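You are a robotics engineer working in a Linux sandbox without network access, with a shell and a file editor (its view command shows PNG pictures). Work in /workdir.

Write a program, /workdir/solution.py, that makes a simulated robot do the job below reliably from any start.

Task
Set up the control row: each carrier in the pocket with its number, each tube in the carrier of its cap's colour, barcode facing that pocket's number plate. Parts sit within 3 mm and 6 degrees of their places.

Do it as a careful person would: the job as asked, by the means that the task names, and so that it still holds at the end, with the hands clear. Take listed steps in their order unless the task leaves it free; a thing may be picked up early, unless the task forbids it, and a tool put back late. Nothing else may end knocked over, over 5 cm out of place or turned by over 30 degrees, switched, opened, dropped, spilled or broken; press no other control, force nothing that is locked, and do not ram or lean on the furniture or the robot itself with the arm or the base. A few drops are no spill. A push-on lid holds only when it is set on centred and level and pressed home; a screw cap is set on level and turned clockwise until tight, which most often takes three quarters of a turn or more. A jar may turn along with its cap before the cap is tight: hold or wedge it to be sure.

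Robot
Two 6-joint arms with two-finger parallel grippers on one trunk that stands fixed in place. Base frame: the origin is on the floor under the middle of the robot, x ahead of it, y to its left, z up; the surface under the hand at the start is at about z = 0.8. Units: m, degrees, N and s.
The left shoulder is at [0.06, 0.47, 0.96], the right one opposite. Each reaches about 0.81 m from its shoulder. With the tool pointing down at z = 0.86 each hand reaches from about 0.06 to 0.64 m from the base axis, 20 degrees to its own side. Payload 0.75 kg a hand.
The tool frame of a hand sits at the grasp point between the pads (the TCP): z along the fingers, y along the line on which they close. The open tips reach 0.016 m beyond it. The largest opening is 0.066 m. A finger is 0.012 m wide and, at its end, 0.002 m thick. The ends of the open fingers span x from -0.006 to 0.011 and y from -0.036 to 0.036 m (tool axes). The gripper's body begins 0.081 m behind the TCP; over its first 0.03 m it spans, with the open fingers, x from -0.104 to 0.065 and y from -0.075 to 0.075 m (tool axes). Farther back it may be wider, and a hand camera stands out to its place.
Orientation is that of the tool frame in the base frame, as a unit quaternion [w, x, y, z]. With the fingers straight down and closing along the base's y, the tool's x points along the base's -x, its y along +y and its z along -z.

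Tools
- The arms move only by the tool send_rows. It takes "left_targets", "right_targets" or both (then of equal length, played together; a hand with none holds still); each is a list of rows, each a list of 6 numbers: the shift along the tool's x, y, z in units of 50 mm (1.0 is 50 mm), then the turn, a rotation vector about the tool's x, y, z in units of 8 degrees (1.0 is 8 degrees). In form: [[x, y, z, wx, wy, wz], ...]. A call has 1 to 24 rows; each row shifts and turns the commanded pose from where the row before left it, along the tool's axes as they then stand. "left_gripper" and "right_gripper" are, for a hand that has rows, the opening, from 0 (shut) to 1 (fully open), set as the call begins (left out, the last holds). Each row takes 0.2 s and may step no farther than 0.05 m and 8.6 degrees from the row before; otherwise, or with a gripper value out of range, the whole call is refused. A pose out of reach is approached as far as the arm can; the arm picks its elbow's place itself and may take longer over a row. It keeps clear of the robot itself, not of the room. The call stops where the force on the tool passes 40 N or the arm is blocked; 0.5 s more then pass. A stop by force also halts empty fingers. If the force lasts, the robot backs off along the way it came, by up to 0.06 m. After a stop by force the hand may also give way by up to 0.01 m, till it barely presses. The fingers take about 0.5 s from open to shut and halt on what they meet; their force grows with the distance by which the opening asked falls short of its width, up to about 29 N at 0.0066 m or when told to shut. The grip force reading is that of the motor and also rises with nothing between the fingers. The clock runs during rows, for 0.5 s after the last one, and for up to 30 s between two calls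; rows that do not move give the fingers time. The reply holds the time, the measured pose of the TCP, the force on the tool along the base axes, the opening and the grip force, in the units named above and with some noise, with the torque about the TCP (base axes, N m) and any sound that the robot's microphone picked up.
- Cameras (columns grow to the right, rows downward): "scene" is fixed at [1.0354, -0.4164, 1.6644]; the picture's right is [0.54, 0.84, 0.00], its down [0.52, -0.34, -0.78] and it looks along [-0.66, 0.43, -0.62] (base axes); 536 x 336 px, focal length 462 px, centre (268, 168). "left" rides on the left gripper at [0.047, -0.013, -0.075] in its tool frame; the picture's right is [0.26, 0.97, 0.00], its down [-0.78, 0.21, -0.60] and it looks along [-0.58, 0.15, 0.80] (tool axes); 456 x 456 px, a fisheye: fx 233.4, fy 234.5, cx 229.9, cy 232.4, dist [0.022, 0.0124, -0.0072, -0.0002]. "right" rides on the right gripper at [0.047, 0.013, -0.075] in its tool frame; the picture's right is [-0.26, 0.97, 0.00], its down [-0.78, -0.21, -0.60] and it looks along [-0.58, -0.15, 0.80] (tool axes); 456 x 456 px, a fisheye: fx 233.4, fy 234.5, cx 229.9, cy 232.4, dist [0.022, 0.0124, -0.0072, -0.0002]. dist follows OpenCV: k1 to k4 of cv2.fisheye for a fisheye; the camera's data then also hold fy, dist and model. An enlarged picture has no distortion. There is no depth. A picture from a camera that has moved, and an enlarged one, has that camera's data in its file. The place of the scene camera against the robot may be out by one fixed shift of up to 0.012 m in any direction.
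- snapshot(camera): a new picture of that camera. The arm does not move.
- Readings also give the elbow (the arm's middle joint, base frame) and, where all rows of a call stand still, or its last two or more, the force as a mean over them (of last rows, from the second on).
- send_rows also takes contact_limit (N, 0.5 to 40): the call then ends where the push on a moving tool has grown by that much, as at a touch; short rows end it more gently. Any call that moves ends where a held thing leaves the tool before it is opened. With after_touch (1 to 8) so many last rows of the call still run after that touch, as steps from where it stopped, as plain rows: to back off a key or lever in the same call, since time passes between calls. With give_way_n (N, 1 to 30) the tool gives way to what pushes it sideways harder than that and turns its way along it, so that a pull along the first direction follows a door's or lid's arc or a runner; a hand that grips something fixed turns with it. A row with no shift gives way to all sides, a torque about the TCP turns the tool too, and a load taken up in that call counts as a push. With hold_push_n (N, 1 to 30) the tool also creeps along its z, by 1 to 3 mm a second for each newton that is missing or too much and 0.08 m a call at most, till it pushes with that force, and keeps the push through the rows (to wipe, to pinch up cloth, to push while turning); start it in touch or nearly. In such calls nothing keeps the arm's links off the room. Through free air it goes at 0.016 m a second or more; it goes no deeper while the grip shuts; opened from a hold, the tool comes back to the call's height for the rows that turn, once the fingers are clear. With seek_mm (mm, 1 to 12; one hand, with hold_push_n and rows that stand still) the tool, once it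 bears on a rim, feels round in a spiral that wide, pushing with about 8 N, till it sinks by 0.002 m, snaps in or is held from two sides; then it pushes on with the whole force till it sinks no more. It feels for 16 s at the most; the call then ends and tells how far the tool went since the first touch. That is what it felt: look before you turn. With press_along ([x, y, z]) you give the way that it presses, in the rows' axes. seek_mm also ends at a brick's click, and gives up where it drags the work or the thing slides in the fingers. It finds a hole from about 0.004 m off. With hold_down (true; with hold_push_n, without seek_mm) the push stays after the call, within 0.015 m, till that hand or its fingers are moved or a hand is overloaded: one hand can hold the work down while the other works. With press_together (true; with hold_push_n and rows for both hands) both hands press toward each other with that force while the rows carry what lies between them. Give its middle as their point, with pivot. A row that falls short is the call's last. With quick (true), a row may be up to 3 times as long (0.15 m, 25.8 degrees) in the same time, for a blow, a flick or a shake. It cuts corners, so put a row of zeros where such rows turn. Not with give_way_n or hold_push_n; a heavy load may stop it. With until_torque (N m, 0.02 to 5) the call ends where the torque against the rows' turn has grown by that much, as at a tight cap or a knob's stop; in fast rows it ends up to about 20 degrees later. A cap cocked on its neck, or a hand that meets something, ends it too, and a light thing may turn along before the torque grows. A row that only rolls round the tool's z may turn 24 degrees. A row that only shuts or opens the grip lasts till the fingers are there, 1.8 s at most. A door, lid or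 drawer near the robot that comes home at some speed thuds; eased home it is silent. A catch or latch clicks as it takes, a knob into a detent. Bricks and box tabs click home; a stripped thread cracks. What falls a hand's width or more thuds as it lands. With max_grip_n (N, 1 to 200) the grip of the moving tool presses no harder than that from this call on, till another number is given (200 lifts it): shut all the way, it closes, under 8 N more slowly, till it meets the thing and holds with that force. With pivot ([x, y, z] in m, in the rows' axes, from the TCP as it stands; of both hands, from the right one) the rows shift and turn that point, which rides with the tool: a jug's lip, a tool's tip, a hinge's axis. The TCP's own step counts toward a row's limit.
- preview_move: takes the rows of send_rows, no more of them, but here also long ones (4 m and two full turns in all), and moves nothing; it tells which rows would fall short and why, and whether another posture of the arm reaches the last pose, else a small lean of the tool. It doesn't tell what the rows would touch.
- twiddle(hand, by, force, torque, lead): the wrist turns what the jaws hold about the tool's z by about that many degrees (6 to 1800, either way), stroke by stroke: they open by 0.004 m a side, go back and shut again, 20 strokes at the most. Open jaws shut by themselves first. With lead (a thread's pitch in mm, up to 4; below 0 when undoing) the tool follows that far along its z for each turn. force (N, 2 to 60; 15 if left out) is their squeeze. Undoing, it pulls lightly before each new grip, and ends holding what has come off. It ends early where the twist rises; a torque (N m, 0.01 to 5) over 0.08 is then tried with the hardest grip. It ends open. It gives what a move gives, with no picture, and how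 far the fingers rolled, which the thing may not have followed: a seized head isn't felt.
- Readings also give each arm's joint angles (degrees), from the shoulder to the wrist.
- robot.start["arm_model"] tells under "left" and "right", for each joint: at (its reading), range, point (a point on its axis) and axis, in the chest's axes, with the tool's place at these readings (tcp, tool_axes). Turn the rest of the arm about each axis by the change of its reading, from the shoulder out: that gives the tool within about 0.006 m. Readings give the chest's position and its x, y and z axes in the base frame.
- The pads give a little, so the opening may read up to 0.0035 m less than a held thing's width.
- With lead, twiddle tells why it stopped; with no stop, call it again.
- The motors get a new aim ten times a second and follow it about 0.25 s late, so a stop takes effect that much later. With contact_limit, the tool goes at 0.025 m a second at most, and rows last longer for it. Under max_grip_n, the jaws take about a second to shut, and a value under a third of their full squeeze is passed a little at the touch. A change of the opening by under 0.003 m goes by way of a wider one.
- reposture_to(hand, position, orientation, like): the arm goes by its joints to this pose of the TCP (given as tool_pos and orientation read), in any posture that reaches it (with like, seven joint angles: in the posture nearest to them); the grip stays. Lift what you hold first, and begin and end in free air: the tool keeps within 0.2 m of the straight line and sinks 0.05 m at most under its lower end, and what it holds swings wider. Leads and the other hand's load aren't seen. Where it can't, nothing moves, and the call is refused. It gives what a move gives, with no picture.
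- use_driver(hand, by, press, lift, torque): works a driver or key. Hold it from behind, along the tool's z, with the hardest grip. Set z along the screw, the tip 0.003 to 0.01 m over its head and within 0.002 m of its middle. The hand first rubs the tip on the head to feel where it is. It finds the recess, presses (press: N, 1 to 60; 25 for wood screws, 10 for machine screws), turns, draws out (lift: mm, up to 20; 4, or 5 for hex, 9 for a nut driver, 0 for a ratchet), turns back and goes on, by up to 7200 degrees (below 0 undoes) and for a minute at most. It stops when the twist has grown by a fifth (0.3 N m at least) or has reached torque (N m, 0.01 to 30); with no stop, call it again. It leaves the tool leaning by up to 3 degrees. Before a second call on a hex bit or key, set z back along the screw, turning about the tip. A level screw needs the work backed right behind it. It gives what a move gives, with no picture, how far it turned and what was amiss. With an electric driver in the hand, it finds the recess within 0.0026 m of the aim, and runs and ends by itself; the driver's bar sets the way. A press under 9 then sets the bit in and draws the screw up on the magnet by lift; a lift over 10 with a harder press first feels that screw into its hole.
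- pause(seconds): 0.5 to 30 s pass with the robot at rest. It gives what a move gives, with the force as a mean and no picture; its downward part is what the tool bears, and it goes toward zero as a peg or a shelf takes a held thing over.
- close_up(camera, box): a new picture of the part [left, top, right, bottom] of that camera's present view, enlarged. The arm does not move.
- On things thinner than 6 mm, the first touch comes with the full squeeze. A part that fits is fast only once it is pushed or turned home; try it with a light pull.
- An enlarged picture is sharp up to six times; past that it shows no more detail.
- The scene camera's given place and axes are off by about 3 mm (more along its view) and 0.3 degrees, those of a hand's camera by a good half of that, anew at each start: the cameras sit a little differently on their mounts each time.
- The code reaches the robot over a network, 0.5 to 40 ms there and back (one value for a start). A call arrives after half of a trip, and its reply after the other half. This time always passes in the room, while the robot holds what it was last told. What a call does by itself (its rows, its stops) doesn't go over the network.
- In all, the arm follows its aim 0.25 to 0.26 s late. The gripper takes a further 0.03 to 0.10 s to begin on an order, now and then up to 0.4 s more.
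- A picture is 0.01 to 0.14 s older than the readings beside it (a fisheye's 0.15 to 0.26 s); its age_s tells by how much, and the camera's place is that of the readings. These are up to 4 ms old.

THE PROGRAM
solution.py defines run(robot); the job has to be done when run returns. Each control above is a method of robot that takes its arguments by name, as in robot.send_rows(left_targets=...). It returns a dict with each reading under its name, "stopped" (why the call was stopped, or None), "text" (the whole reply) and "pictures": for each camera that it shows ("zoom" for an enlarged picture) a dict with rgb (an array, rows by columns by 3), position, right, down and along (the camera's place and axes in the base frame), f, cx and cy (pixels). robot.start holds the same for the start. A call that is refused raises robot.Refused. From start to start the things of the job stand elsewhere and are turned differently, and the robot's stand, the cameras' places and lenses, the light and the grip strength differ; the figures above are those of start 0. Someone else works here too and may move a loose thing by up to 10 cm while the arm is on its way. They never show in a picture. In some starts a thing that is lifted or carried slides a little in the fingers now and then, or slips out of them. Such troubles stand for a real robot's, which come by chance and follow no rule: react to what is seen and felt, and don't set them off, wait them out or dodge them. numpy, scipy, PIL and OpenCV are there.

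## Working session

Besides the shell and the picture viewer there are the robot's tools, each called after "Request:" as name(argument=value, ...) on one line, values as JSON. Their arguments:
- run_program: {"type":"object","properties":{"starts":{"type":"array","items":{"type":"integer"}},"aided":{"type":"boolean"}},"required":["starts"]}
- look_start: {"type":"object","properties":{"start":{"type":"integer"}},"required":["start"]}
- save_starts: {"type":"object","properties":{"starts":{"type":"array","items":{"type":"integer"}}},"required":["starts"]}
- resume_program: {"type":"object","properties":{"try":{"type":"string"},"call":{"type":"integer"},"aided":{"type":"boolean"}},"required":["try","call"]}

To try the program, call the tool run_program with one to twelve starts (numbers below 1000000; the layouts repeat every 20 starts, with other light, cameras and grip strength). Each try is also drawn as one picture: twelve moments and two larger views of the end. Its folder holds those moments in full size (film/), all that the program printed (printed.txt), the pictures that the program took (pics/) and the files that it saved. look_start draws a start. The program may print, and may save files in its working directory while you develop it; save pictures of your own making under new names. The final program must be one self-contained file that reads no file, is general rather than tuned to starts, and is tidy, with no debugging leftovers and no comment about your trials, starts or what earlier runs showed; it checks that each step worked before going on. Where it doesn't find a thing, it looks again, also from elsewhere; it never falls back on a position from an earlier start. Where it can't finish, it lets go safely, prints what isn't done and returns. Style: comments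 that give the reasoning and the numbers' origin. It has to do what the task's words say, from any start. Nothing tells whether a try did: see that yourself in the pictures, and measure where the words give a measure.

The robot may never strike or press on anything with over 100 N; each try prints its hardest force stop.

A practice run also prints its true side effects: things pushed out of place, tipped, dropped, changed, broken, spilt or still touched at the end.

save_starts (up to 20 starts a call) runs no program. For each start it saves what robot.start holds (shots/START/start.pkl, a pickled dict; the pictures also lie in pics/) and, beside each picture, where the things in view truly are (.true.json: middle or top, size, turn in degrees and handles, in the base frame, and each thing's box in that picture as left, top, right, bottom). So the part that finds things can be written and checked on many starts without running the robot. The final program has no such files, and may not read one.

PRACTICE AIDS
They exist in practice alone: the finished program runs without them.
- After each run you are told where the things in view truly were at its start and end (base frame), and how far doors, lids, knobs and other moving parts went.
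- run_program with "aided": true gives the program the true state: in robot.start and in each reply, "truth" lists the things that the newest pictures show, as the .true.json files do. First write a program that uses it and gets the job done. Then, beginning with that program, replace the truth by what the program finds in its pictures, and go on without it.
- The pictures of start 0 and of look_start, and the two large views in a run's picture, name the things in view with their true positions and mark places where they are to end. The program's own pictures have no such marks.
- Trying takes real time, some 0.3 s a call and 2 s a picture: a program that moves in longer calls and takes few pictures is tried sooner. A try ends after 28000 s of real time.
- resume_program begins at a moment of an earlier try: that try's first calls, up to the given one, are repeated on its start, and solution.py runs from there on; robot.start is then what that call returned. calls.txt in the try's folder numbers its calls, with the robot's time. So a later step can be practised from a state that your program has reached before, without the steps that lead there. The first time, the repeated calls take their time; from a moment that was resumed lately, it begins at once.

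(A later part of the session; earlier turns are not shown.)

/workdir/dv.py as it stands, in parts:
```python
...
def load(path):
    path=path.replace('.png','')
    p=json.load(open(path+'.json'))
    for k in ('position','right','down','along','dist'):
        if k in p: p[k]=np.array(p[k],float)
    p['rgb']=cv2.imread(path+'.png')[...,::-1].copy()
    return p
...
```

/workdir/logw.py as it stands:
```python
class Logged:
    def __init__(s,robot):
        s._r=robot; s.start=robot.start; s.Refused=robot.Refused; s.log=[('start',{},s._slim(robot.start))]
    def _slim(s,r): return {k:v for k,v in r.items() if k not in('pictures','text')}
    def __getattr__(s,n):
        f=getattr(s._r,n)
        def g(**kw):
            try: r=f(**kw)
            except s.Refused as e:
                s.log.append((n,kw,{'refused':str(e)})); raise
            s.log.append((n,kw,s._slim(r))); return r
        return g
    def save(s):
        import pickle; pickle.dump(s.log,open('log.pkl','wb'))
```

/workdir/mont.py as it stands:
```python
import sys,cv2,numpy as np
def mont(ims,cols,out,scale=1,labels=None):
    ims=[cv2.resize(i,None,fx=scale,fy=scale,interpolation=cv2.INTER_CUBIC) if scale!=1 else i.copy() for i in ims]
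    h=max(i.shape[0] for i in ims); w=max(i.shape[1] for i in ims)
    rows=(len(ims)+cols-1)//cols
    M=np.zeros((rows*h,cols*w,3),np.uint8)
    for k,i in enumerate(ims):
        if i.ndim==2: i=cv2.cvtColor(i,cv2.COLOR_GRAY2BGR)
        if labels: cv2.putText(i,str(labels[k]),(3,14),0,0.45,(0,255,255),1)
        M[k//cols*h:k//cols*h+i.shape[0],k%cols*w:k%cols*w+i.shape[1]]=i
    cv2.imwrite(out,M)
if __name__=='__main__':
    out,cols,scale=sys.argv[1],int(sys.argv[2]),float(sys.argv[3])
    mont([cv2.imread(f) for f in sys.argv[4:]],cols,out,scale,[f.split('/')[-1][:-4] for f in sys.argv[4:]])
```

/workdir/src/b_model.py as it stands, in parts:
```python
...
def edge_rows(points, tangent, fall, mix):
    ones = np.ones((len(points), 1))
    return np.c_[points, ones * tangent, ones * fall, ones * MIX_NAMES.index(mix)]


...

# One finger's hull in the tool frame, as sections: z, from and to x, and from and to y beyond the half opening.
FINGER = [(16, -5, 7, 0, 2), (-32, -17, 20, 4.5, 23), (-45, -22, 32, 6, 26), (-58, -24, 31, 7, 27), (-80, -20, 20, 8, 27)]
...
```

View /workdir/start0/pics/000_scene.png

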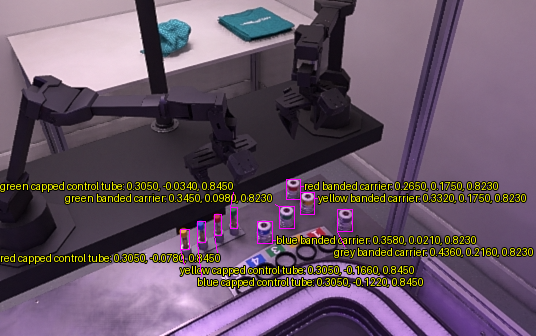

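```bash
cd /workdir && cat shots/0/pics/000_scene.true.json | python3 -c "
import json,sys
d=json.load(sys.stdin)
for k,v in d.items():
    if k!='things': print(k,v)
for t in d['things']: print(t)
"; python3 -c "
import pickle
s=pickle.load(open('shots/0/start.pkl','rb'))
print(s.keys()); print(s['arm_model'])
print({k:v for k,v in s['pictures']['left'].items() if k!='rgb'})
"; cat runs/007_start2/printed.txt | tail -30; ls runs/003_start4/pics runs/005_start4/pics
```

```text
time_s 0.0
{'name': 'red banded carrier', 'centre': [0.265, 0.175, 0.823], 'size': [0.038, 0.038, 0.046], 'yaw': -127.0, 'tilt': 0, 'foot_top_z': [0.8, 0.846], 'box': [286, 179, 300, 199]}
{'name': 'yellow banded carrier', 'centre': [0.332, 0.175, 0.823], 'size': [0.038, 0.038, 0.046], 'yaw': 11.0, 'tilt': 0, 'foot_top_z': [0.8, 0.846], 'box': [300, 192, 314, 214]}
{'name': 'green banded carrier', 'centre': [0.345, 0.098, 0.823], 'size': [0.038, 0.038, 0.046], 'yaw': -117.0, 'tilt': 0, 'foot_top_z': [0.8, 0.846], 'box': [279, 206, 294, 228]}
{'name': 'blue banded carrier', 'centre': [0.358, 0.021, 0.823], 'size': [0.038, 0.038, 0.046], 'yaw': 151.0, 'tilt': 0, 'foot_top_z': [0.8, 0.846], 'box': [257, 221, 272, 243]}
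{'name': 'grey banded carrier', 'centre': [0.436, 0.216, 0.823], 'size': [0.038, 0.038, 0.046], 'yaw': 11.0, 'tilt': 0, 'foot_top_z': [0.8, 0.846], 'box': [337, 209, 352, 231]}
{'name': 'red capped control tube', 'centre': [0.305, -0.078, 0.845], 'size': [0.017, 0.017, 0.08], 'yaw': -40.0, 'tilt': 0, 'foot_top_z': [0.805, 0.885], 'box': [214, 214, 221, 235]}
{'name': 'yellow capped control tube', 'centre': [0.305, -0.166, 0.845], 'size': [0.017, 0.017, 0.08], 'yaw': -125.0, 'tilt': 0, 'foot_top_z': [0.805, 0.885], 'box': [180, 229, 189, 249]}
{'name': 'green capped control tube', 'centre': [0.305, -0.034, 0.845], 'size': [0.017, 0.017, 0.08], 'yaw': -80.0, 'tilt': 0, 'foot_top_z': [0.805, 0.885], 'box': [230, 207, 237, 228]}
{'name': 'blue capped control tube', 'centre': [0.305, -0.122, 0.845], 'size': [0.017, 0.017, 0.08], 'yaw': -155.0, 'tilt': 0, 'foot_top_z': [0.805, 0.886], 'box': [197, 221, 205, 242]}
{'name': 'far left drawer', 'centre': [0.378, -0.006, 0.626], 'handles': [[0.203, -0.006, 0.66]], 'moves': 'slides', 'axis': [-1.0, 0.0, 0.0], 'now': 0.0, 'shut_open': [0.0, 0.36]}
dict_keys(['stopped', 'text', 'time_s', 'left_tool_pos', 'left_orientation', 'left_force', 'left_wrist_torque', 'left_grip_width', 'left_grip_force', 'left_joint angles', 'left_elbow', 'right_tool_pos', 'right_orientation', 'right_force', 'right_wrist_torque', 'right_grip_width', 'right_grip_force', 'right_joint angles', 'right_elbow', 'chest position', 'chest axes', 'pictures', 'arm_model'])
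{'left': {'at': [50.26, 6.86, 0.01, 83.58, -0.05, 90.39, 50.07], 'range': [[-175.0, 175.0], [-104.0, 70.0], [0.0, 0.0], [2.0, 178.0], [-175.0, 175.0], [-105.0, 126.0], [-175.0, 175.0]], 'point': [[0.06, 0.47, -0.048], [0.06, 0.47, 0.0], [0.06, 0.47, 0.0], [0.1207, 0.397, 0.2907], [0.2486, 0.2432, 0.2892], [0.3125, 0.1663, 0.2885], [0.3116, 0.1675, 0.1837]], 'axis': [[0.0, 0.0, -1.0], [0.7689, 0.6393, 0.0], [0.0, 0.0, 0.0], [0.7689, 0.6393, 0.0], [-0.6393, 0.7689, 0.0076], [0.7689, 0.6393, 0.0009], [0.0085, -0.0116, 0.9999]], 'slides': [False, False, False, False, False, False, False], 'tcp': [0.3109, 0.1686, 0.0888], 'tool_axes': [[-1.0, 0.0024, 0.0077], [0.0025, 0.9999, 0.0116], [-0.0077, 0.0116, -0.9999]]}, 'right': {'at': [54.28, 27.25, 0.0, 60.75, 0.05, 93.0, 54.03], 'range': [[-175.0, 175.0], [-104.0, 70.0], [0.0, 0.0], [2.0, 178.0], [-175.0, 175.0], [-105.0, 126.0], [-175.0, 175.0]], 'point': [[0.06, -0.47, -0.0481], [0.06, -0.47, 0.0], [0.06, -0.47, 0.0], [0.1711, -0.3155, 0.2394], [0.2878, -0.1532, 0.2464], [0.3461, -0.0721, 0.2499], [0.345, -0.0735, 0.1452]], 'axis': [[0.0, 0.0, 1.0], [-0.8119, 0.5838, 0.0], [0.0, 0.0, 0.0], [-0.8119, 0.5838, 0.0], [0.5835, 0.8114, 0.035], [-0.8119, 0.5838, 0.0009], [-0.0109, -0.0136, -0.9998]], 'slides': [False, False, False, False, False, False, False], 'tcp': [0.344, -0.0748, 0.0502], 'tool_axes': [[-0.9999, -0.0035, 0.0102], [-0.0036, 0.9999, -0.0135], [-0.0101, -0.0136, -0.9999]]}}
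{'position': array([0.2637, 0.1549, 1.1253]), 'right': array([-0.2531,  0.9674,  0.0129]), 'down': array([0.7801, 0.1962, 0.5939]), 'along': array([ 0.5721,  0.1604, -0.8044]), 'f': 233.4, 'cx': 229.9, 'cy': 232.4, 'fy': 234.5, 'dist': array([ 0.022 ,  0.0124, -0.0072, -0.0002]), 'model': 'fisheye', 'age_s': 0.206}
runs/003_start4/pics:
000_left.json
000_left.png
000_right.json
000_right.png
000_scene.json
000_scene.png
001_zoom.json
001_zoom.png
002_zoom.json
002_zoom.png
003_zoom.json
003_zoom.png
004_zoom.json
004_zoom.png
005_zoom.json
005_zoom.png
006_zoom.json
006_zoom.png
007_zoom.json
007_zoom.png
008_zoom.json
008_zoom.png
009_zoom.json
009_zoom.png
011_right.json
011_right.png

runs/005_start4/pics:
000_left.json
000_left.png
000_right.json
000_right.png
000_scene.json
000_scene.png
047_zoom.json
047_zoom.png
048_zoom.json
048_zoom.png
049_right.json
049_right.png
051_zoom.json
051_zoom.png
052_zoom.json
052_zoom.png
053_right.json
053_right.png
055_zoom.json
055_zoom.png
056_zoom.json
056_zoom.png
057_right.json
057_right.png
060_zoom.json
060_zoom.png
061_zoom.json
061_zoom.png
062_right.json
062_right.png
064_zoom.json
064_zoom.png
065_zoom.json
065_zoom.png
066_right.json
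066_right.png
```

```bash
cd /workdir && python3 mont.py v/a.png 4 0.75 runs/005_start4/pics/0[4-6]*_zoom.png runs/005_start4/pics/0{49,53}_right.png && cat runs/005_start4/solution.py | tail -40
```

```text
    return np.r_[(B[:3,3]-A[:3,3])*1000,np.degrees(Rot.from_matrix(B[:3,:3]@A[:3,:3].T).as_rotvec())]
class Arm:
    def __init__(s,robot,h):
        s.robot=robot; s.h=h; s.r=robot.start; s.cmd=pose_of(s.r,h)
    @property
    def pose(s): return pose_of(s.r,s.h)
    def go(s,B,grip=None,step=0.04,still=0,**kw):
        R=[[float(v) for v in r] for r in rows(s.cmd,B,step)]+[[0]*6]*still
        for k in range(0,len(R),24):
            a={s.h+'_targets':R[k:k+24]}
            if grip is not None: a[s.h+'_gripper']=grip
            s.r=s.robot.send_rows(**a,**kw)
        s.cmd=B.copy(); return s.r
    def say(s,tag=''):
        print(tag,s.h,'err',diff(s.cmd,s.pose),'F',s.r[s.h+'_force'],'w',s.r[s.h+'_grip_width'],s.r['stopped'] or '')
def proj(p,X):
    d=np.array(X)-p['position']; 
    return p['cx']+p['f']*(d@p['right'])/(d@p['along']), p['cy']+p['f']*(d@p['down'])/(d@p['along'])
def scene_zoom(robot,X,w):
    p=robot.start['pictures']['scene']; u,v=proj(p,X); w=max(45,w*p['f']/np.linalg.norm(X-p['position']))
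    try: return robot.close_up(camera='scene',box=[u-w,v-w*0.627,u+w,v+w*0.627])
    except robot.Refused as e: print(e)
def run(robot):
    R=Arm(robot,'right'); L=Arm(robot,'left')
    L.go(tool([0.3,0.35,1.05])); L.say()
    T=tool([0.42,-0.15,0.97],20,10); R.go(T); R.say('go')
    R.go(T,still=3); R.say('still')
    for ax in (0,1,2):
        for sg in (1,-1):
            for k in range(6):
                T=T.copy(); T[ax,3]+=0.0015*sg; R.go(T); R.say(f'ax{ax} {sg} {R.pose[:3,3]*1000}')
    p=robot.start['pictures']['scene']
    c=np.array([0.42,-0.15,1.0]); d=c+[0,0,.08]-p['position']; d/=np.linalg.norm(d)
    az=np.degrees(np.arctan2(d[1],d[0])); el=np.degrees(np.arcsin(-d[2]))
    base=tool(c,az-180,el)
    for roll,g in ((0,1),(0,0.5),(0,0),(90,0),(90,1)):
        T=base.copy(); T[:3,:3]=base[:3,:3]@Rot.from_euler('z',-roll,degrees=True).as_matrix()
        R.go(T,grip=g,still=3); R.say(f'{roll}'); print(R.pose.tolist())
        scene_zoom(robot,c-T[:3,2]*0.08,0.19); scene_zoom(robot,c-T[:3,2]*0.025,0.08); robot.snapshot(camera='right')
    print(R.r['text'])
```

View /workdir/v/a.png

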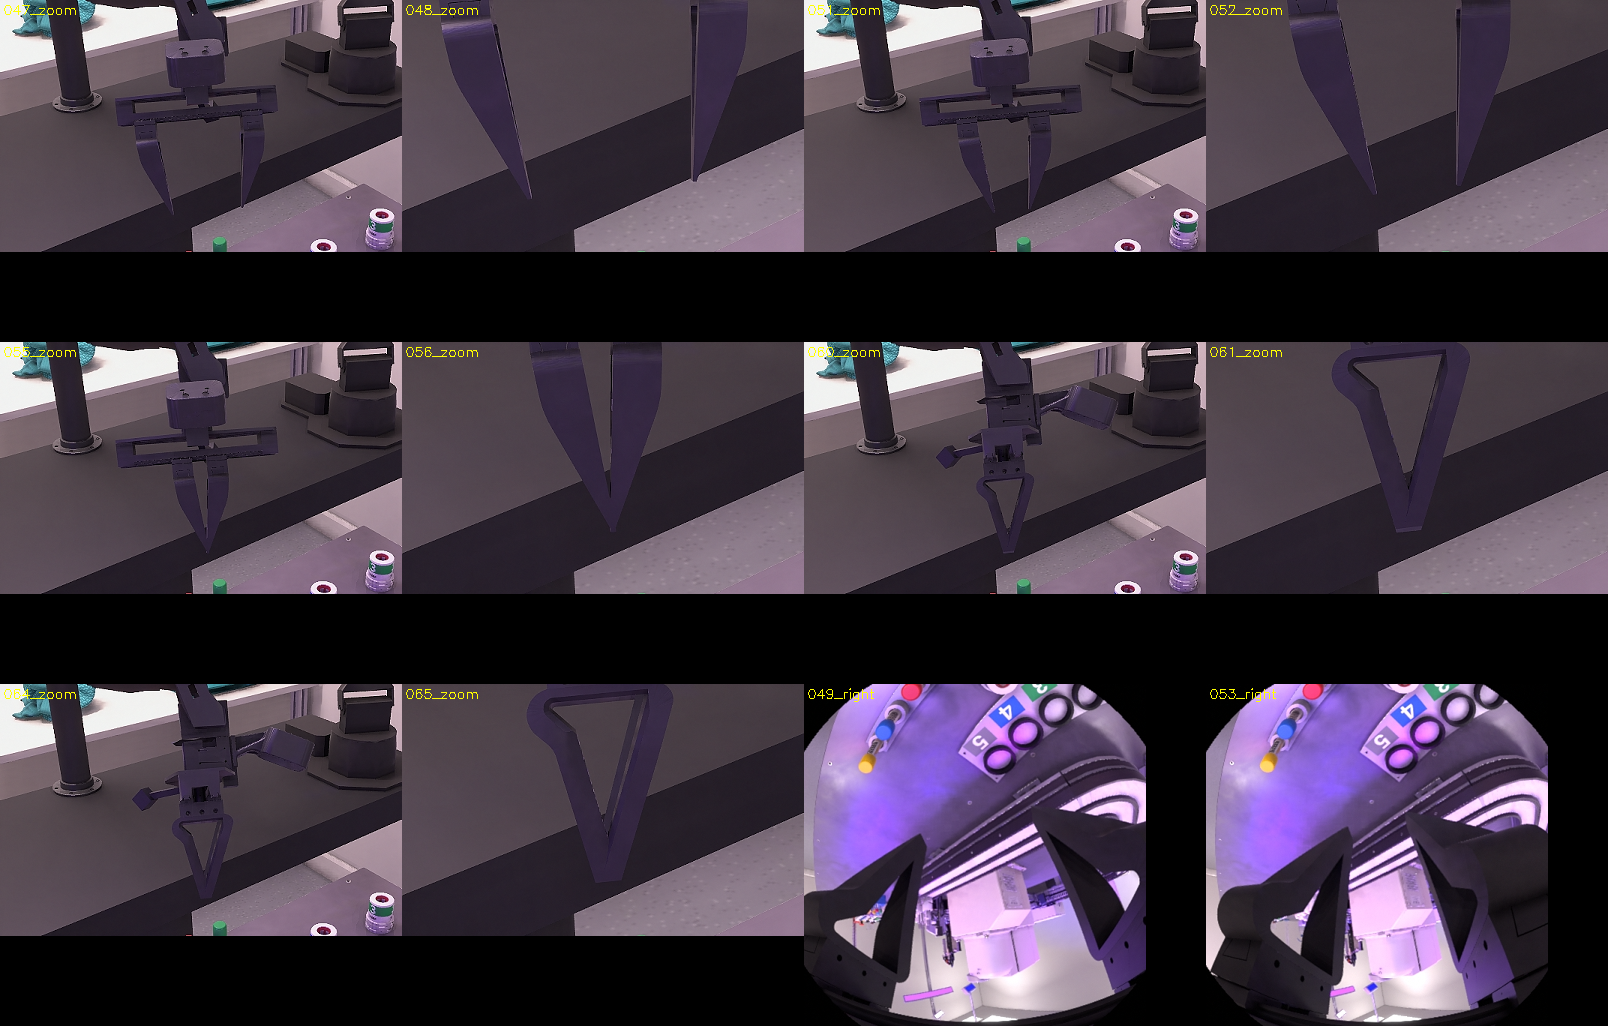

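```bash
cd /workdir && ls runs/004_start2/pics runs/007_start2/pics | grep png | tr '\n' ' '; tail -22 runs/004_start2/solution.py; python3 mont.py v/a.png 4 0.8 runs/004_start2/pics/0*_zoom.png
```

```text
000_left.png 000_right.png 000_scene.png 002_scene.png 003_zoom.png 004_zoom.png 005_zoom.png 006_zoom.png 007_zoom.png 008_zoom.png 009_zoom.png 010_zoom.png 011_zoom.png 012_zoom.png 000_left.png 000_right.png 000_scene.png import numpy as np, pickle
def proj(p,X):
    d=np.array(X)-p['position']; 
    return p['cx']+p['f']*(d@p['right'])/(d@p['along']), p['cy']+p['f']*(d@p['down'])/(d@p['along'])
def run(robot):
    s=robot.start
    p=s['pictures']['scene']
    T={t['name']:t for t in s['truth']}
    c=np.array(T['red capped control tube']['centre'])
    # arms out of the way
    robot.send_rows(left_targets=[[0.2,0.6,-0.1,0,0,0]]*8,right_targets=[[0.2,-0.6,-0.1,0,0,0]]*8)
    robot.snapshot(camera='scene')
    L=[(c+[0,-0.02,0],0.11),(c+[0.14,0.11,-0.04],0.17),(c+[0.14,0.2,-0.04],0.07),(c+[0.14,0.11,-0.04],0.07),(c+[0.14,0.02,-0.04],0.07),(c+[0,0.02,0],0.07),(c+[0,-0.066,0],0.07)]
    L+=[(np.array(T[n+' banded carrier']['centre']),0.04) for n in ('red','blue','grey')]
    for X,w in L:
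        u,v=proj(p,X); w=max(45,w*p['f']/np.linalg.norm(X-p['position']))
        try: r=robot.close_up(camera='scene',box=[u-w,v-w*0.627,u+w,v+w*0.627])
        except robot.Refused as e: print(e)
```

View /workdir/v/a.png

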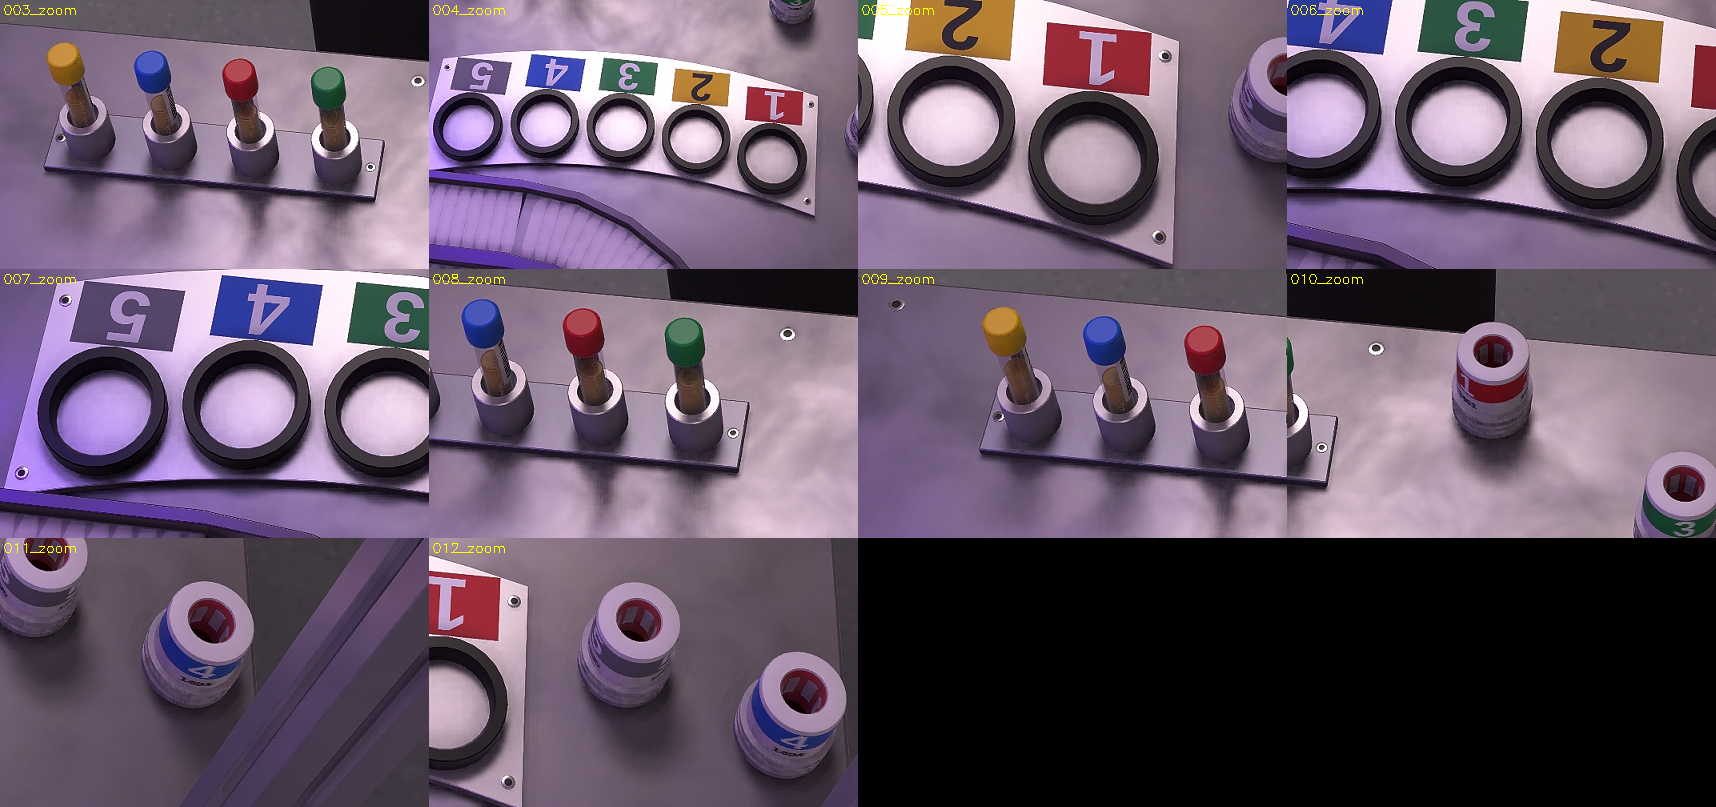

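```bash
cd /workdir
cat > src/a_head.py <<'E'
"""Set up the control row: carriers into their pockets, tubes into their carriers, barcodes to the plates.

The arms' readings are off by millimetres and degrees, and the pockets leave half a millimetre. So the
program fits models of the parts to the edges in its pictures, learns each arm's errors from these
fits, and looks again before and after everything that it does.

Lengths are in mm, angles in degrees and poses are 4x4 matrices. Unless a name says otherwise, they are
given in the row's frame: on the table under pocket 3, x from the number plates to the pockets, z up.
"""
import itertools

import cv2
import numpy as np
from scipy.linalg import block_diag
from scipy.spatial import ConvexHull
from scipy.spatial.transform import Rotation

UP = np.array([0.0, 0.0, 1.0])
TABLE = 800.0           # the table's height in the base frame, as the task gives it


class Trouble(Exception):
    """A step did not work out; the hand is to be made safe and the step thought over."""


# ---------------------------------------------------------------- small geometry

def unit(v):
    return v / (np.linalg.norm(v, axis=-1, keepdims=True) + 1e-12)


def turn(vector):
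    """Rotation matrix of a rotation vector in degrees."""
    return Rotation.from_rotvec(np.radians(vector)).as_matrix()


def turn_of(matrix):
    return np.degrees(Rotation.from_matrix(matrix).as_rotvec())


def pose(rotation=np.eye(3), position=(0, 0, 0)):
    result = np.eye(4)
    result[:3, :3], result[:3, 3] = rotation, position
    return result


def given_pose(axes, position_m):
    """A pose from the robot's rounded axes and its position in metres."""
    return pose(Rotation.from_matrix(np.array(axes, float).T).as_matrix(), 1000 * np.asarray(position_m, float))


def apply(frame, points):
    return np.asarray(points, float) @ frame[:3, :3].T + frame[:3, 3]


def motion(step, centre):
    """The rigid motion that turns by step[3:] about centre and then shifts by step[:3]."""
    rotation = turn(step[3:])
    return pose(rotation, centre - rotation @ centre + step[:3])


def lever(offset):
    """Matrix that turns a small shift and turn at one point into those at a point offset from it."""
    result = np.eye(6)
    result[:3, 3:] = np.radians(np.cross(np.eye(3), offset)).T
    return result


def gap(start, end):
    """Shift and turn that lead from one pose to another."""
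    return np.r_[end[:3, 3] - start[:3, 3], turn_of(end[:3, :3] @ start[:3, :3].T)]


def moved(frame, step):
    return motion(np.asarray(step, float), frame[:3, 3]) @ frame


def raised(frame, height):
    return moved(frame, [0, 0, height, 0, 0, 0])


def wrap(angle):
    return (angle + 180.0) % 360.0 - 180.0


def bearing(vector):
    return np.degrees(np.arctan2(vector[1], vector[0]))


def tool_axes(heading, tilt):
    """Fingers down, leaning by tilt towards heading; the jaws' line stays level."""
    return turn([0, 0, heading]) @ turn([0, 180 - tilt, 0])


E
cat > src/e_arm.py <<'E'
# ---------------------------------------------------------------- an arm

class Arm:
    """One arm: its kinematics, what the pictures tell about its errors, and moves that allow for friction.

    The errors are the state of a Kalman filter: six joint offsets, which explain all but 0.5 mm and
    0.12 degrees, the base's place against the row, and a rest that fades as the hand travels.
    """
    JOINT_DOUBT = np.array([1.2, 1.0, 1.0, 3.0, 2.0, 3.0])
    BASE_DOUBT = np.array([9.0, 9.0, 3.0, 0.1, 0.1, 0.6])      # the scene camera may be out by 12 mm
    LOCAL_DOUBT = np.array([0.8, 0.8, 0.8, 0.18, 0.18, 0.18])
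    # A joint rests this far short of its aim after a move up and after a move down its scale. The shoulder's
    # figure holds the arm's weight. They change with posture, so each move corrects them.
    LAG = np.array([[0.18, 0.4, 0.45, 0.25, 0.25, 0.25], [-0.18, -1.1, -0.45, -0.25, -0.25, -0.25]])
    JUMP = np.array([0.08, 0.15, 0.15, 0.1, 0.1, 0.1])         # scatter of a joint that breaks loose
    SUBSETS = np.array(list(itertools.product((False, True), repeat=6)))
    REACH = 596.0           # shoulder to wrist: the straight arm gives 606
    HAND = 200.0            # wrist to TCP

    def __init__(self, robot, side):
        self.robot, self.side = robot, side
        model = robot.start["arm_model"][side]
        chest = given_pose(robot.start["chest axes"], robot.start["chest position"])
        self.used = [j for j, (low, high) in enumerate(model["range"]) if low < high]
        self.points = apply(chest, 1000 * np.array(model["point"]))[self.used]
        self.axes = unit(np.array(model["axis"])[self.used] @ chest[:3, :3].T)
        self.zero = self.joints = np.array(model["at"])[self.used]
        self.zero_pose = chest @ given_pose(model["tool_axes"], model["tcp"])
        self.base = pose(position=(0, 0, -TABLE))
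        self.errors = np.zeros(18)
        self.cover = np.diag(np.r_[self.JOINT_DOUBT, self.BASE_DOUBT, self.LOCAL_DOUBT] ** 2)
        self.lag = self.LAG.copy()
        self.held = self.hold = None        # the part in the hand, and its pose in the tool frame
        self.read(robot.start)
        self.aim = self.joints.copy()

    def forward(self, joints):
        """The TCP's pose in the base frame, and its change per degree of each joint."""
        frame, points, axes = np.eye(4), [], []
        for point, axis, rotation in zip(self.points, self.axes, turn(self.axes * (joints - self.zero)[:, None])):
            points.append(apply(frame, point))
            axes.append(frame[:3, :3] @ axis)
            frame = frame @ pose(rotation, point - rotation @ point)
        frame = frame @ self.zero_pose
        return frame, np.c_[np.radians(np.cross(axes, frame[:3, 3] - np.array(points))), axes].T

    def predict(self, joints):
        """The same in the row's frame, with the errors as far as they are known."""
        frame, jacobian = self.forward(joints + self.errors[:6])
        base = motion(self.errors[6:12], np.zeros(3)) @ self.base
        return moved(base @ frame, self.errors[12:]), np.kron(np.eye(2), base[:3, :3]) @ jacobian

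    @staticmethod
    def solve(model, target, joints):
        """The joint angles, near those given, at which the model gives the target; None out of reach."""
        for _ in range(40):
            frame, jacobian = model(joints)
            step = np.linalg.lstsq(jacobian, gap(frame, target), rcond=None)[0]
            joints = joints + step * min(1.0, 12.0 / (abs(step).max() + 1e-9))
            if abs(step).max() < 0.05:
                return joints
        return None

    @property
    def tool(self):
        return self.predict(self.joints)[0]

    @property
    def shoulder(self):
        return apply(motion(self.errors[6:12], np.zeros(3)) @ self.base, self.points[1])

    def sensitivity(self):
        frame, jacobian = self.predict(self.joints)
        return np.hstack([jacobian, lever(frame[:3, 3]), np.eye(6)])

    def doubt(self):
        """Covariance of the TCP's pose."""
        sensitivity = self.sensitivity()
        return sensitivity @ self.cover @ sensitivity.T

    def learn(self, seen, seen_cover):
        """Take over a pose that was fitted to a picture with doubt() as its prior."""
        before = self.doubt()
        gain = self.cover @ self.sensitivity().T @ np.linalg.inv(before)
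        for _ in range(2):
            self.errors = self.errors + gain @ gap(self.tool, seen)
        self.cover = self.cover - gain @ (before - seen_cover) @ gain.T
        self.carry_along()

    def carry_along(self):
        if self.held is not None:
            self.held.frame = self.tool @ self.hold

    def read(self, reply):
        side = self.side
        w, x, y, z = reply[side + "_orientation"]
        self.reading = pose(Rotation.from_quat([x, y, z, w]).as_matrix(), 1000 * np.array(reply[side + "_tool_pos"]))
        self.opening = 1000 * reply[side + "_grip_width"]
        self.force = np.array(reply[side + "_force"])
        # The pose is given more finely than the joint angles.
        coarse = np.array(reply[side + "_joint angles"])[self.used]
        joints = self.solve(self.forward, self.reading, coarse)
        joints = coarse if joints is None else joints
        keep = min(0.95, np.exp(-np.linalg.norm(joints - self.joints) / 20))
        fade = np.r_[np.ones(12), np.full(6, keep)]
        self.errors = self.errors * fade
        self.cover = self.cover * np.outer(fade, fade) + np.diag((1 - fade ** 2) * np.r_[np.zeros(12), self.LOCAL_DOUBT ** 2])
        self.joints = joints
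        self.carry_along()

    def send(self, aims, **options):
        """Command these joint angles one after the other, as rows of the tool."""
        rows, at = [], self.forward(self.aim)[0]
        for aim in aims:
            step = gap(at, self.forward(aim)[0])
            count = int(max(np.linalg.norm(step[:3]) / 48, np.linalg.norm(step[3:]) / 8.3)) + 1     # a row's limits
            for _ in range(count):
                rows.append([*(step[:3] @ at[:3, :3] / count / 50), *(step[3:] @ at[:3, :3] / count / 8)])
                at = moved(at, step / count)
        for first in range(0, len(rows), 24):
            chunk = np.array(rows[first:first + 24]).tolist()
            reply = self.robot.send_rows(**{self.side + "_targets": chunk}, **options)
            self.read(reply)
            if reply["stopped"]:
                self.aim = self.joints.copy()       # a stop leaves the command where the arm is
                raise Trouble(f"the {self.side} arm was stopped: {reply['stopped']}")
        self.aim = aims[-1]

    def choose(self, change, point):
        """The least set of joints that makes this change at the point, and how far each is to go.

        A joint that sticks cannot be moved by a hair, and the first three have long levers. So small
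        errors are left to the wrist, at the price of a little lean.
        """
        frame, jacobian = self.predict(self.joints + change)
        effect = np.array([1, 1, 0.7, 0.7, 0.7, 0.7])[:, None] * (lever(frame[:3, :3] @ point) @ jacobian)
        wanted, scatter = effect @ change, ((effect * self.JUMP) ** 2).sum(0)
        steps = [np.linalg.lstsq(effect * subset, wanted, rcond=None)[0] * subset for subset in self.SUBSETS]
        return min(steps, key=lambda step: ((wanted - effect @ step) ** 2).sum() + scatter @ (step != 0))

    def go(self, target, point=GRIP, pace=28.0, free=True):
        """Move the TCP straight to the target, pace mm a row. In touch (not free) the lags aren't corrected."""
        goal = self.solve(self.predict, target, self.joints)
        if goal is None:
            raise Trouble(f"out of the {self.side} arm's reach")
        end = self.joints + self.choose(goal - self.joints, point)
        start = self.tool
        whole = gap(start, self.predict(end)[0])
        count = int(1.3 * max(np.linalg.norm(whole[:3]), 4 * np.linalg.norm(whole[3:])) / pace) + 1
        shares = np.arange(1, count + 1) / count
        shares -= 0.3 * np.sin(2 * np.pi * shares) / (2 * np.pi)       # ease in and out
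        at, aim, aims, ways = self.joints, self.aim, [], np.full(6, -1)
        for share in shares:
            joints = end if share == shares[-1] else self.solve(self.predict, moved(start, whole * share), at)
            joints = at + (end - at) / 3 if joints is None else joints
            moves = abs(joints - at) > 0.03
            ways = np.where(moves, joints < at, ways)
            at = np.where(moves, joints, at)
            aim = np.where(moves, at + self.lag[ways, range(6)], aim)
            aims.append(aim)
        self.send(aims)
        if free:
            for j in np.flatnonzero(ways >= 0):
                lag = self.lag[ways[j], j] + 0.6 * (end[j] - self.joints[j])
                self.lag[ways[j], j] = self.LAG[ways[j], j] + np.clip(lag - self.LAG[ways[j], j], -0.9, 0.9)
        note("go", self.side, "by", whole, "miss", self.miss(target, point), "dq", end - self.joints, "lag", self.aim - self.joints, "F", self.force)  #D

    def miss(self, target, point=GRIP):
        """What is left to go for this point of the tool frame, and what is left to turn."""
        tool = self.tool
        return np.r_[apply(target, point) - apply(tool, point), gap(tool, target)[3:]]

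    def settle(self, target, point=GRIP, within=1.0, tries=6):
        """Go to the target and correct until the point is there; tells whether it got there."""
        for _ in range(tries):
            miss = self.miss(target, point)
            if max(np.hypot(*miss[:2]), abs(miss[2]) / 2, np.linalg.norm(miss[3:]) / 2) < within:
                return True
            self.go(target, point)
        return False

    def set_jaws(self, opening):
        self.send([self.aim] * 3, **{self.side + "_gripper": float(np.clip(opening / FULL_OPENING, 0, 1))})

    def park(self):
        """Up and out to the arm's own side, clear of the other arm and of the scene camera's view."""
        position = [0.3, np.sign(self.points[1, 1]) * 0.42, 1.05]
        rest = pose(tool_axes(0, 0), 1000 * np.array(position))
        self.aim = self.solve(self.forward, rest, self.zero)
        like = np.zeros(7)
        like[self.used] = self.aim
        self.read(self.robot.reposture_to(hand=self.side, position=position, orientation=[0, 0, 1, 0], like=like.tolist()))


E
cat > build.py <<'E'
"""python3 build.py [final | probe.py]"""
import sys,glob,re
arg=sys.argv[1] if len(sys.argv)>1 else ''
t=''.join(open(f).read() for f in sorted(glob.glob('/workdir/src/[a-y]_*.py')))
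if arg=='final':
    t=''.join(l for l in t.splitlines(True) if not l.rstrip().endswith('#D')).rstrip()+'\n'
else:
    t+='\n'+open('/workdir/logw.py').read()+open('/workdir/devtail.py').read()
    if arg: t+='\n'+open(arg).read()
open('/workdir/solution.py','w').write(t); compile(t,'s','exec'); print(len(t.splitlines()),'lines')
E
cat > devtail.py <<'E'
np.set_printoptions(precision=1,suppress=True,linewidth=250,floatmode='fixed')
_notes=[];_robot=[None]
def note(*a):
    n=len(_robot[0].log)-1 if _robot[0] else 0
    _notes.append(f'{n} '+' '.join(f'{x:.2f}' if isinstance(x,float) else (np.array2string(x,precision=2) if isinstance(x,np.ndarray) and x.dtype.kind=='f' and abs(x).max(initial=0)<2 else str(x)) for x in a))
_keep={}
def keep(k,v): _keep.setdefault(k,[]).append(v)
_real=globals().get('run')
def run(robot):
    import pickle,traceback
    r=Logged(robot); _robot[0]=r; _notes.clear(); _keep.clear()
    try: (globals().get('probe') or _real)(r)
    except Exception: print(traceback.format_exc()[-900:])
    finally:
        r.save(); open('notes.txt','w').write('\n'.join(_notes)+'\n'); pickle.dump(_keep,open('keep.pkl','wb'))
E
python3 - <<'E'
import re
s=open('/workdir/src/b_model.py').read()
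i=s.index('# One finger\'s hull')
s=s[:i]+'''# ---------------------------------------------------------------- the hand, measured in pictures of it

FULL_OPENING = 66.0
GRIP = np.array([2.5, 0.0, 8.0])        # the middle of the pads, in the tool frame

# One finger's hull in the tool frame, as sections: z, from and to x, and from and to y beyond the half opening.
FINGER = [(15.5, -2.4, 7.5, 0, 2.4), (-32, -19.5, 17, 4.7, 23), (-45, -24, 32, 6, 26), (-58, -24, 31, 7, 27),
          (-80, -20, 20, 8, 27)]


def finger_corners(opening, side):
    return np.array([[x, side * (opening / 2 + y), z] for z, x0, x1, y0, y1 in FINGER for x in (x0, x1) for y in (y0, y1)])


class Fingers(Part):
    """The outlines of the fingers' last 36 mm as the hand's camera sees them; the frame is the tool's."""

    def __init__(self, frame, opening):
        super().__init__(None, frame)
        self.opening = opening

    def local_edges(self, eye):
        rows = []
        for side in (-1, 1):
            tip, root = finger_corners(self.opening, side).reshape(-1, 4, 3)[:2]
            for corner, fall in ((0, [-1, 0, 0]), (3, [0, side, 0])):
                along = root[corner] - tip[corner]
                rows.append(edge_rows(tip[corner] + np.linspace(0.04, 0.75, 14)[:, None] * along, unit(along), fall, "dark"))
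            rows.append(edge_rows(tip[0] + np.linspace(0.2, 0.8, 6)[:, None] * (tip[2] - tip[0]), [1, 0, 0], UP, "dark"))
        return np.vstack(rows)


'''
open('/workdir/src/b_model.py','w').write(s)
E
cat > p1.py <<'E'
def probe(robot):
    A={s:Arm(robot,s) for s in('left','right')}
    for a in A.values():
        a.park(); note('park',a.aim-a.joints, robot.log[-1][2]['time_s'], robot.log[-1][2]['stopped'])
    robot.snapshot(camera='scene')
    robot.close_up(camera='scene',box=[130,125,466,336])
    rs=np.random.default_rng(1)
    for s,sg in(('left',1),('right',-1)):
        a=A[s]
        robot.snapshot(camera=s)
        for k in range(4):
            p=[rs.uniform(300,480),sg*rs.uniform(0,200),150]
            T=pose(tool_axes(-sg*rs.uniform(10,60),rs.uniform(5,30)),p)
            n=len(robot.log); ok=a.settle(T,within=.7,tries=8); note('SETTLE',ok,len(robot.log)-n)
            robot.snapshot(camera=s)
            for d in(5,10,15,20): a.go(raised(T,-d))
            a.go(raised(T,20))
        if s=='right':
            T=pose(tool_axes(0,0),[340,-340,40]); a.go(raised(T,110)); a.settle(T)
            r=robot.send_rows(right_targets=[[0,0,.2,0,0,0]]*6,contact_limit=8); a.read(r); note('touch',r['stopped'],a.tool[:3,3],a.force,r['text'])
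            r=robot.send_rows(right_targets=[[0,0,0,0,0,0]]*2); a.read(r); note('still',a.tool[:3,3],a.force)
            a.aim=a.joints.copy()
            for d in(0,20,40,20,10): a.go(raised(T,d))
            a.go(raised(T,110))
        a.park()
E
python3 build.py p1.py
```

```text
681 lines
```

Request:
run_program(starts=[2])

```text
start 2: the program ran to its end; ended at 87 s after 95 calls; force stops 0; side effects: none; picture: runs/008_start2/film.png
truly, at the start (base frame, m): red banded carrier middle [0.321, 0.108, 0.823], turned 48.0 degrees; yellow banded carrier middle [0.382, 0.274, 0.823], turned 130.0 degrees; green banded carrier middle [0.38, 0.195, 0.823], turned 97.0 degrees; blue banded carrier middle [0.512, 0.322, 0.823], turned -157.0 degrees; grey banded carrier middle [0.49, 0.259, 0.823], turned -99.0 degrees; red capped control tube middle [0.355, -0.028, 0.845], turned -40.0 degrees; yellow capped control tube middle [0.355, -0.116, 0.845], turned -125.0 degrees; green capped control tube middle [0.355, 0.016, 0.845], turned -80.0 degrees; blue capped control tube middle [0.355, -0.072, 0.845], turned -155.0 degrees
truly, at the end (base frame, m): red banded carrier middle [0.321, 0.108, 0.823], turned 48.0 degrees; yellow banded carrier middle [0.382, 0.274, 0.823], turned 130.0 degrees; green banded carrier middle [0.38, 0.195, 0.823], turned 97.0 degrees; blue banded carrier middle [0.512, 0.322, 0.823], turned -157.0 degrees; grey banded carrier middle [0.49, 0.259, 0.823], turned -99.0 degrees; red capped control tube middle [0.355, -0.028, 0.845], turned -40.0 degrees; yellow capped control tube middle [0.355, -0.116, 0.845], turned -125.0 degrees; green capped control tube middle [0.355, 0.016, 0.845], turned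 -80.0 degrees; blue capped control tube middle [0.355, -0.072, 0.845], turned -155.0 degrees; flat-top tube carrier middle [0.609, -0.496, 0.913], turned -65.0 degrees; sample tube middle [0.66, -0.489, 0.946], turned -30.0 degrees; funnel-mouth tube carrier middle [0.66, -0.489, 0.913], turned -80.0 degrees; middle left drawer middle [0.428, -0.435, 0.626], slid to 0.0 (shut 0.0, open 0.36)
truly, parts that move: middle left drawer slides from 0 (shut) to 360 (open) mm: 0 at the start, 0 to 0 on the way, 0 at the end; far left drawer slides from 0 (shut) to 360 (open) mm: 0 at the start, 0 to 0 on the way, 0 at the end
```

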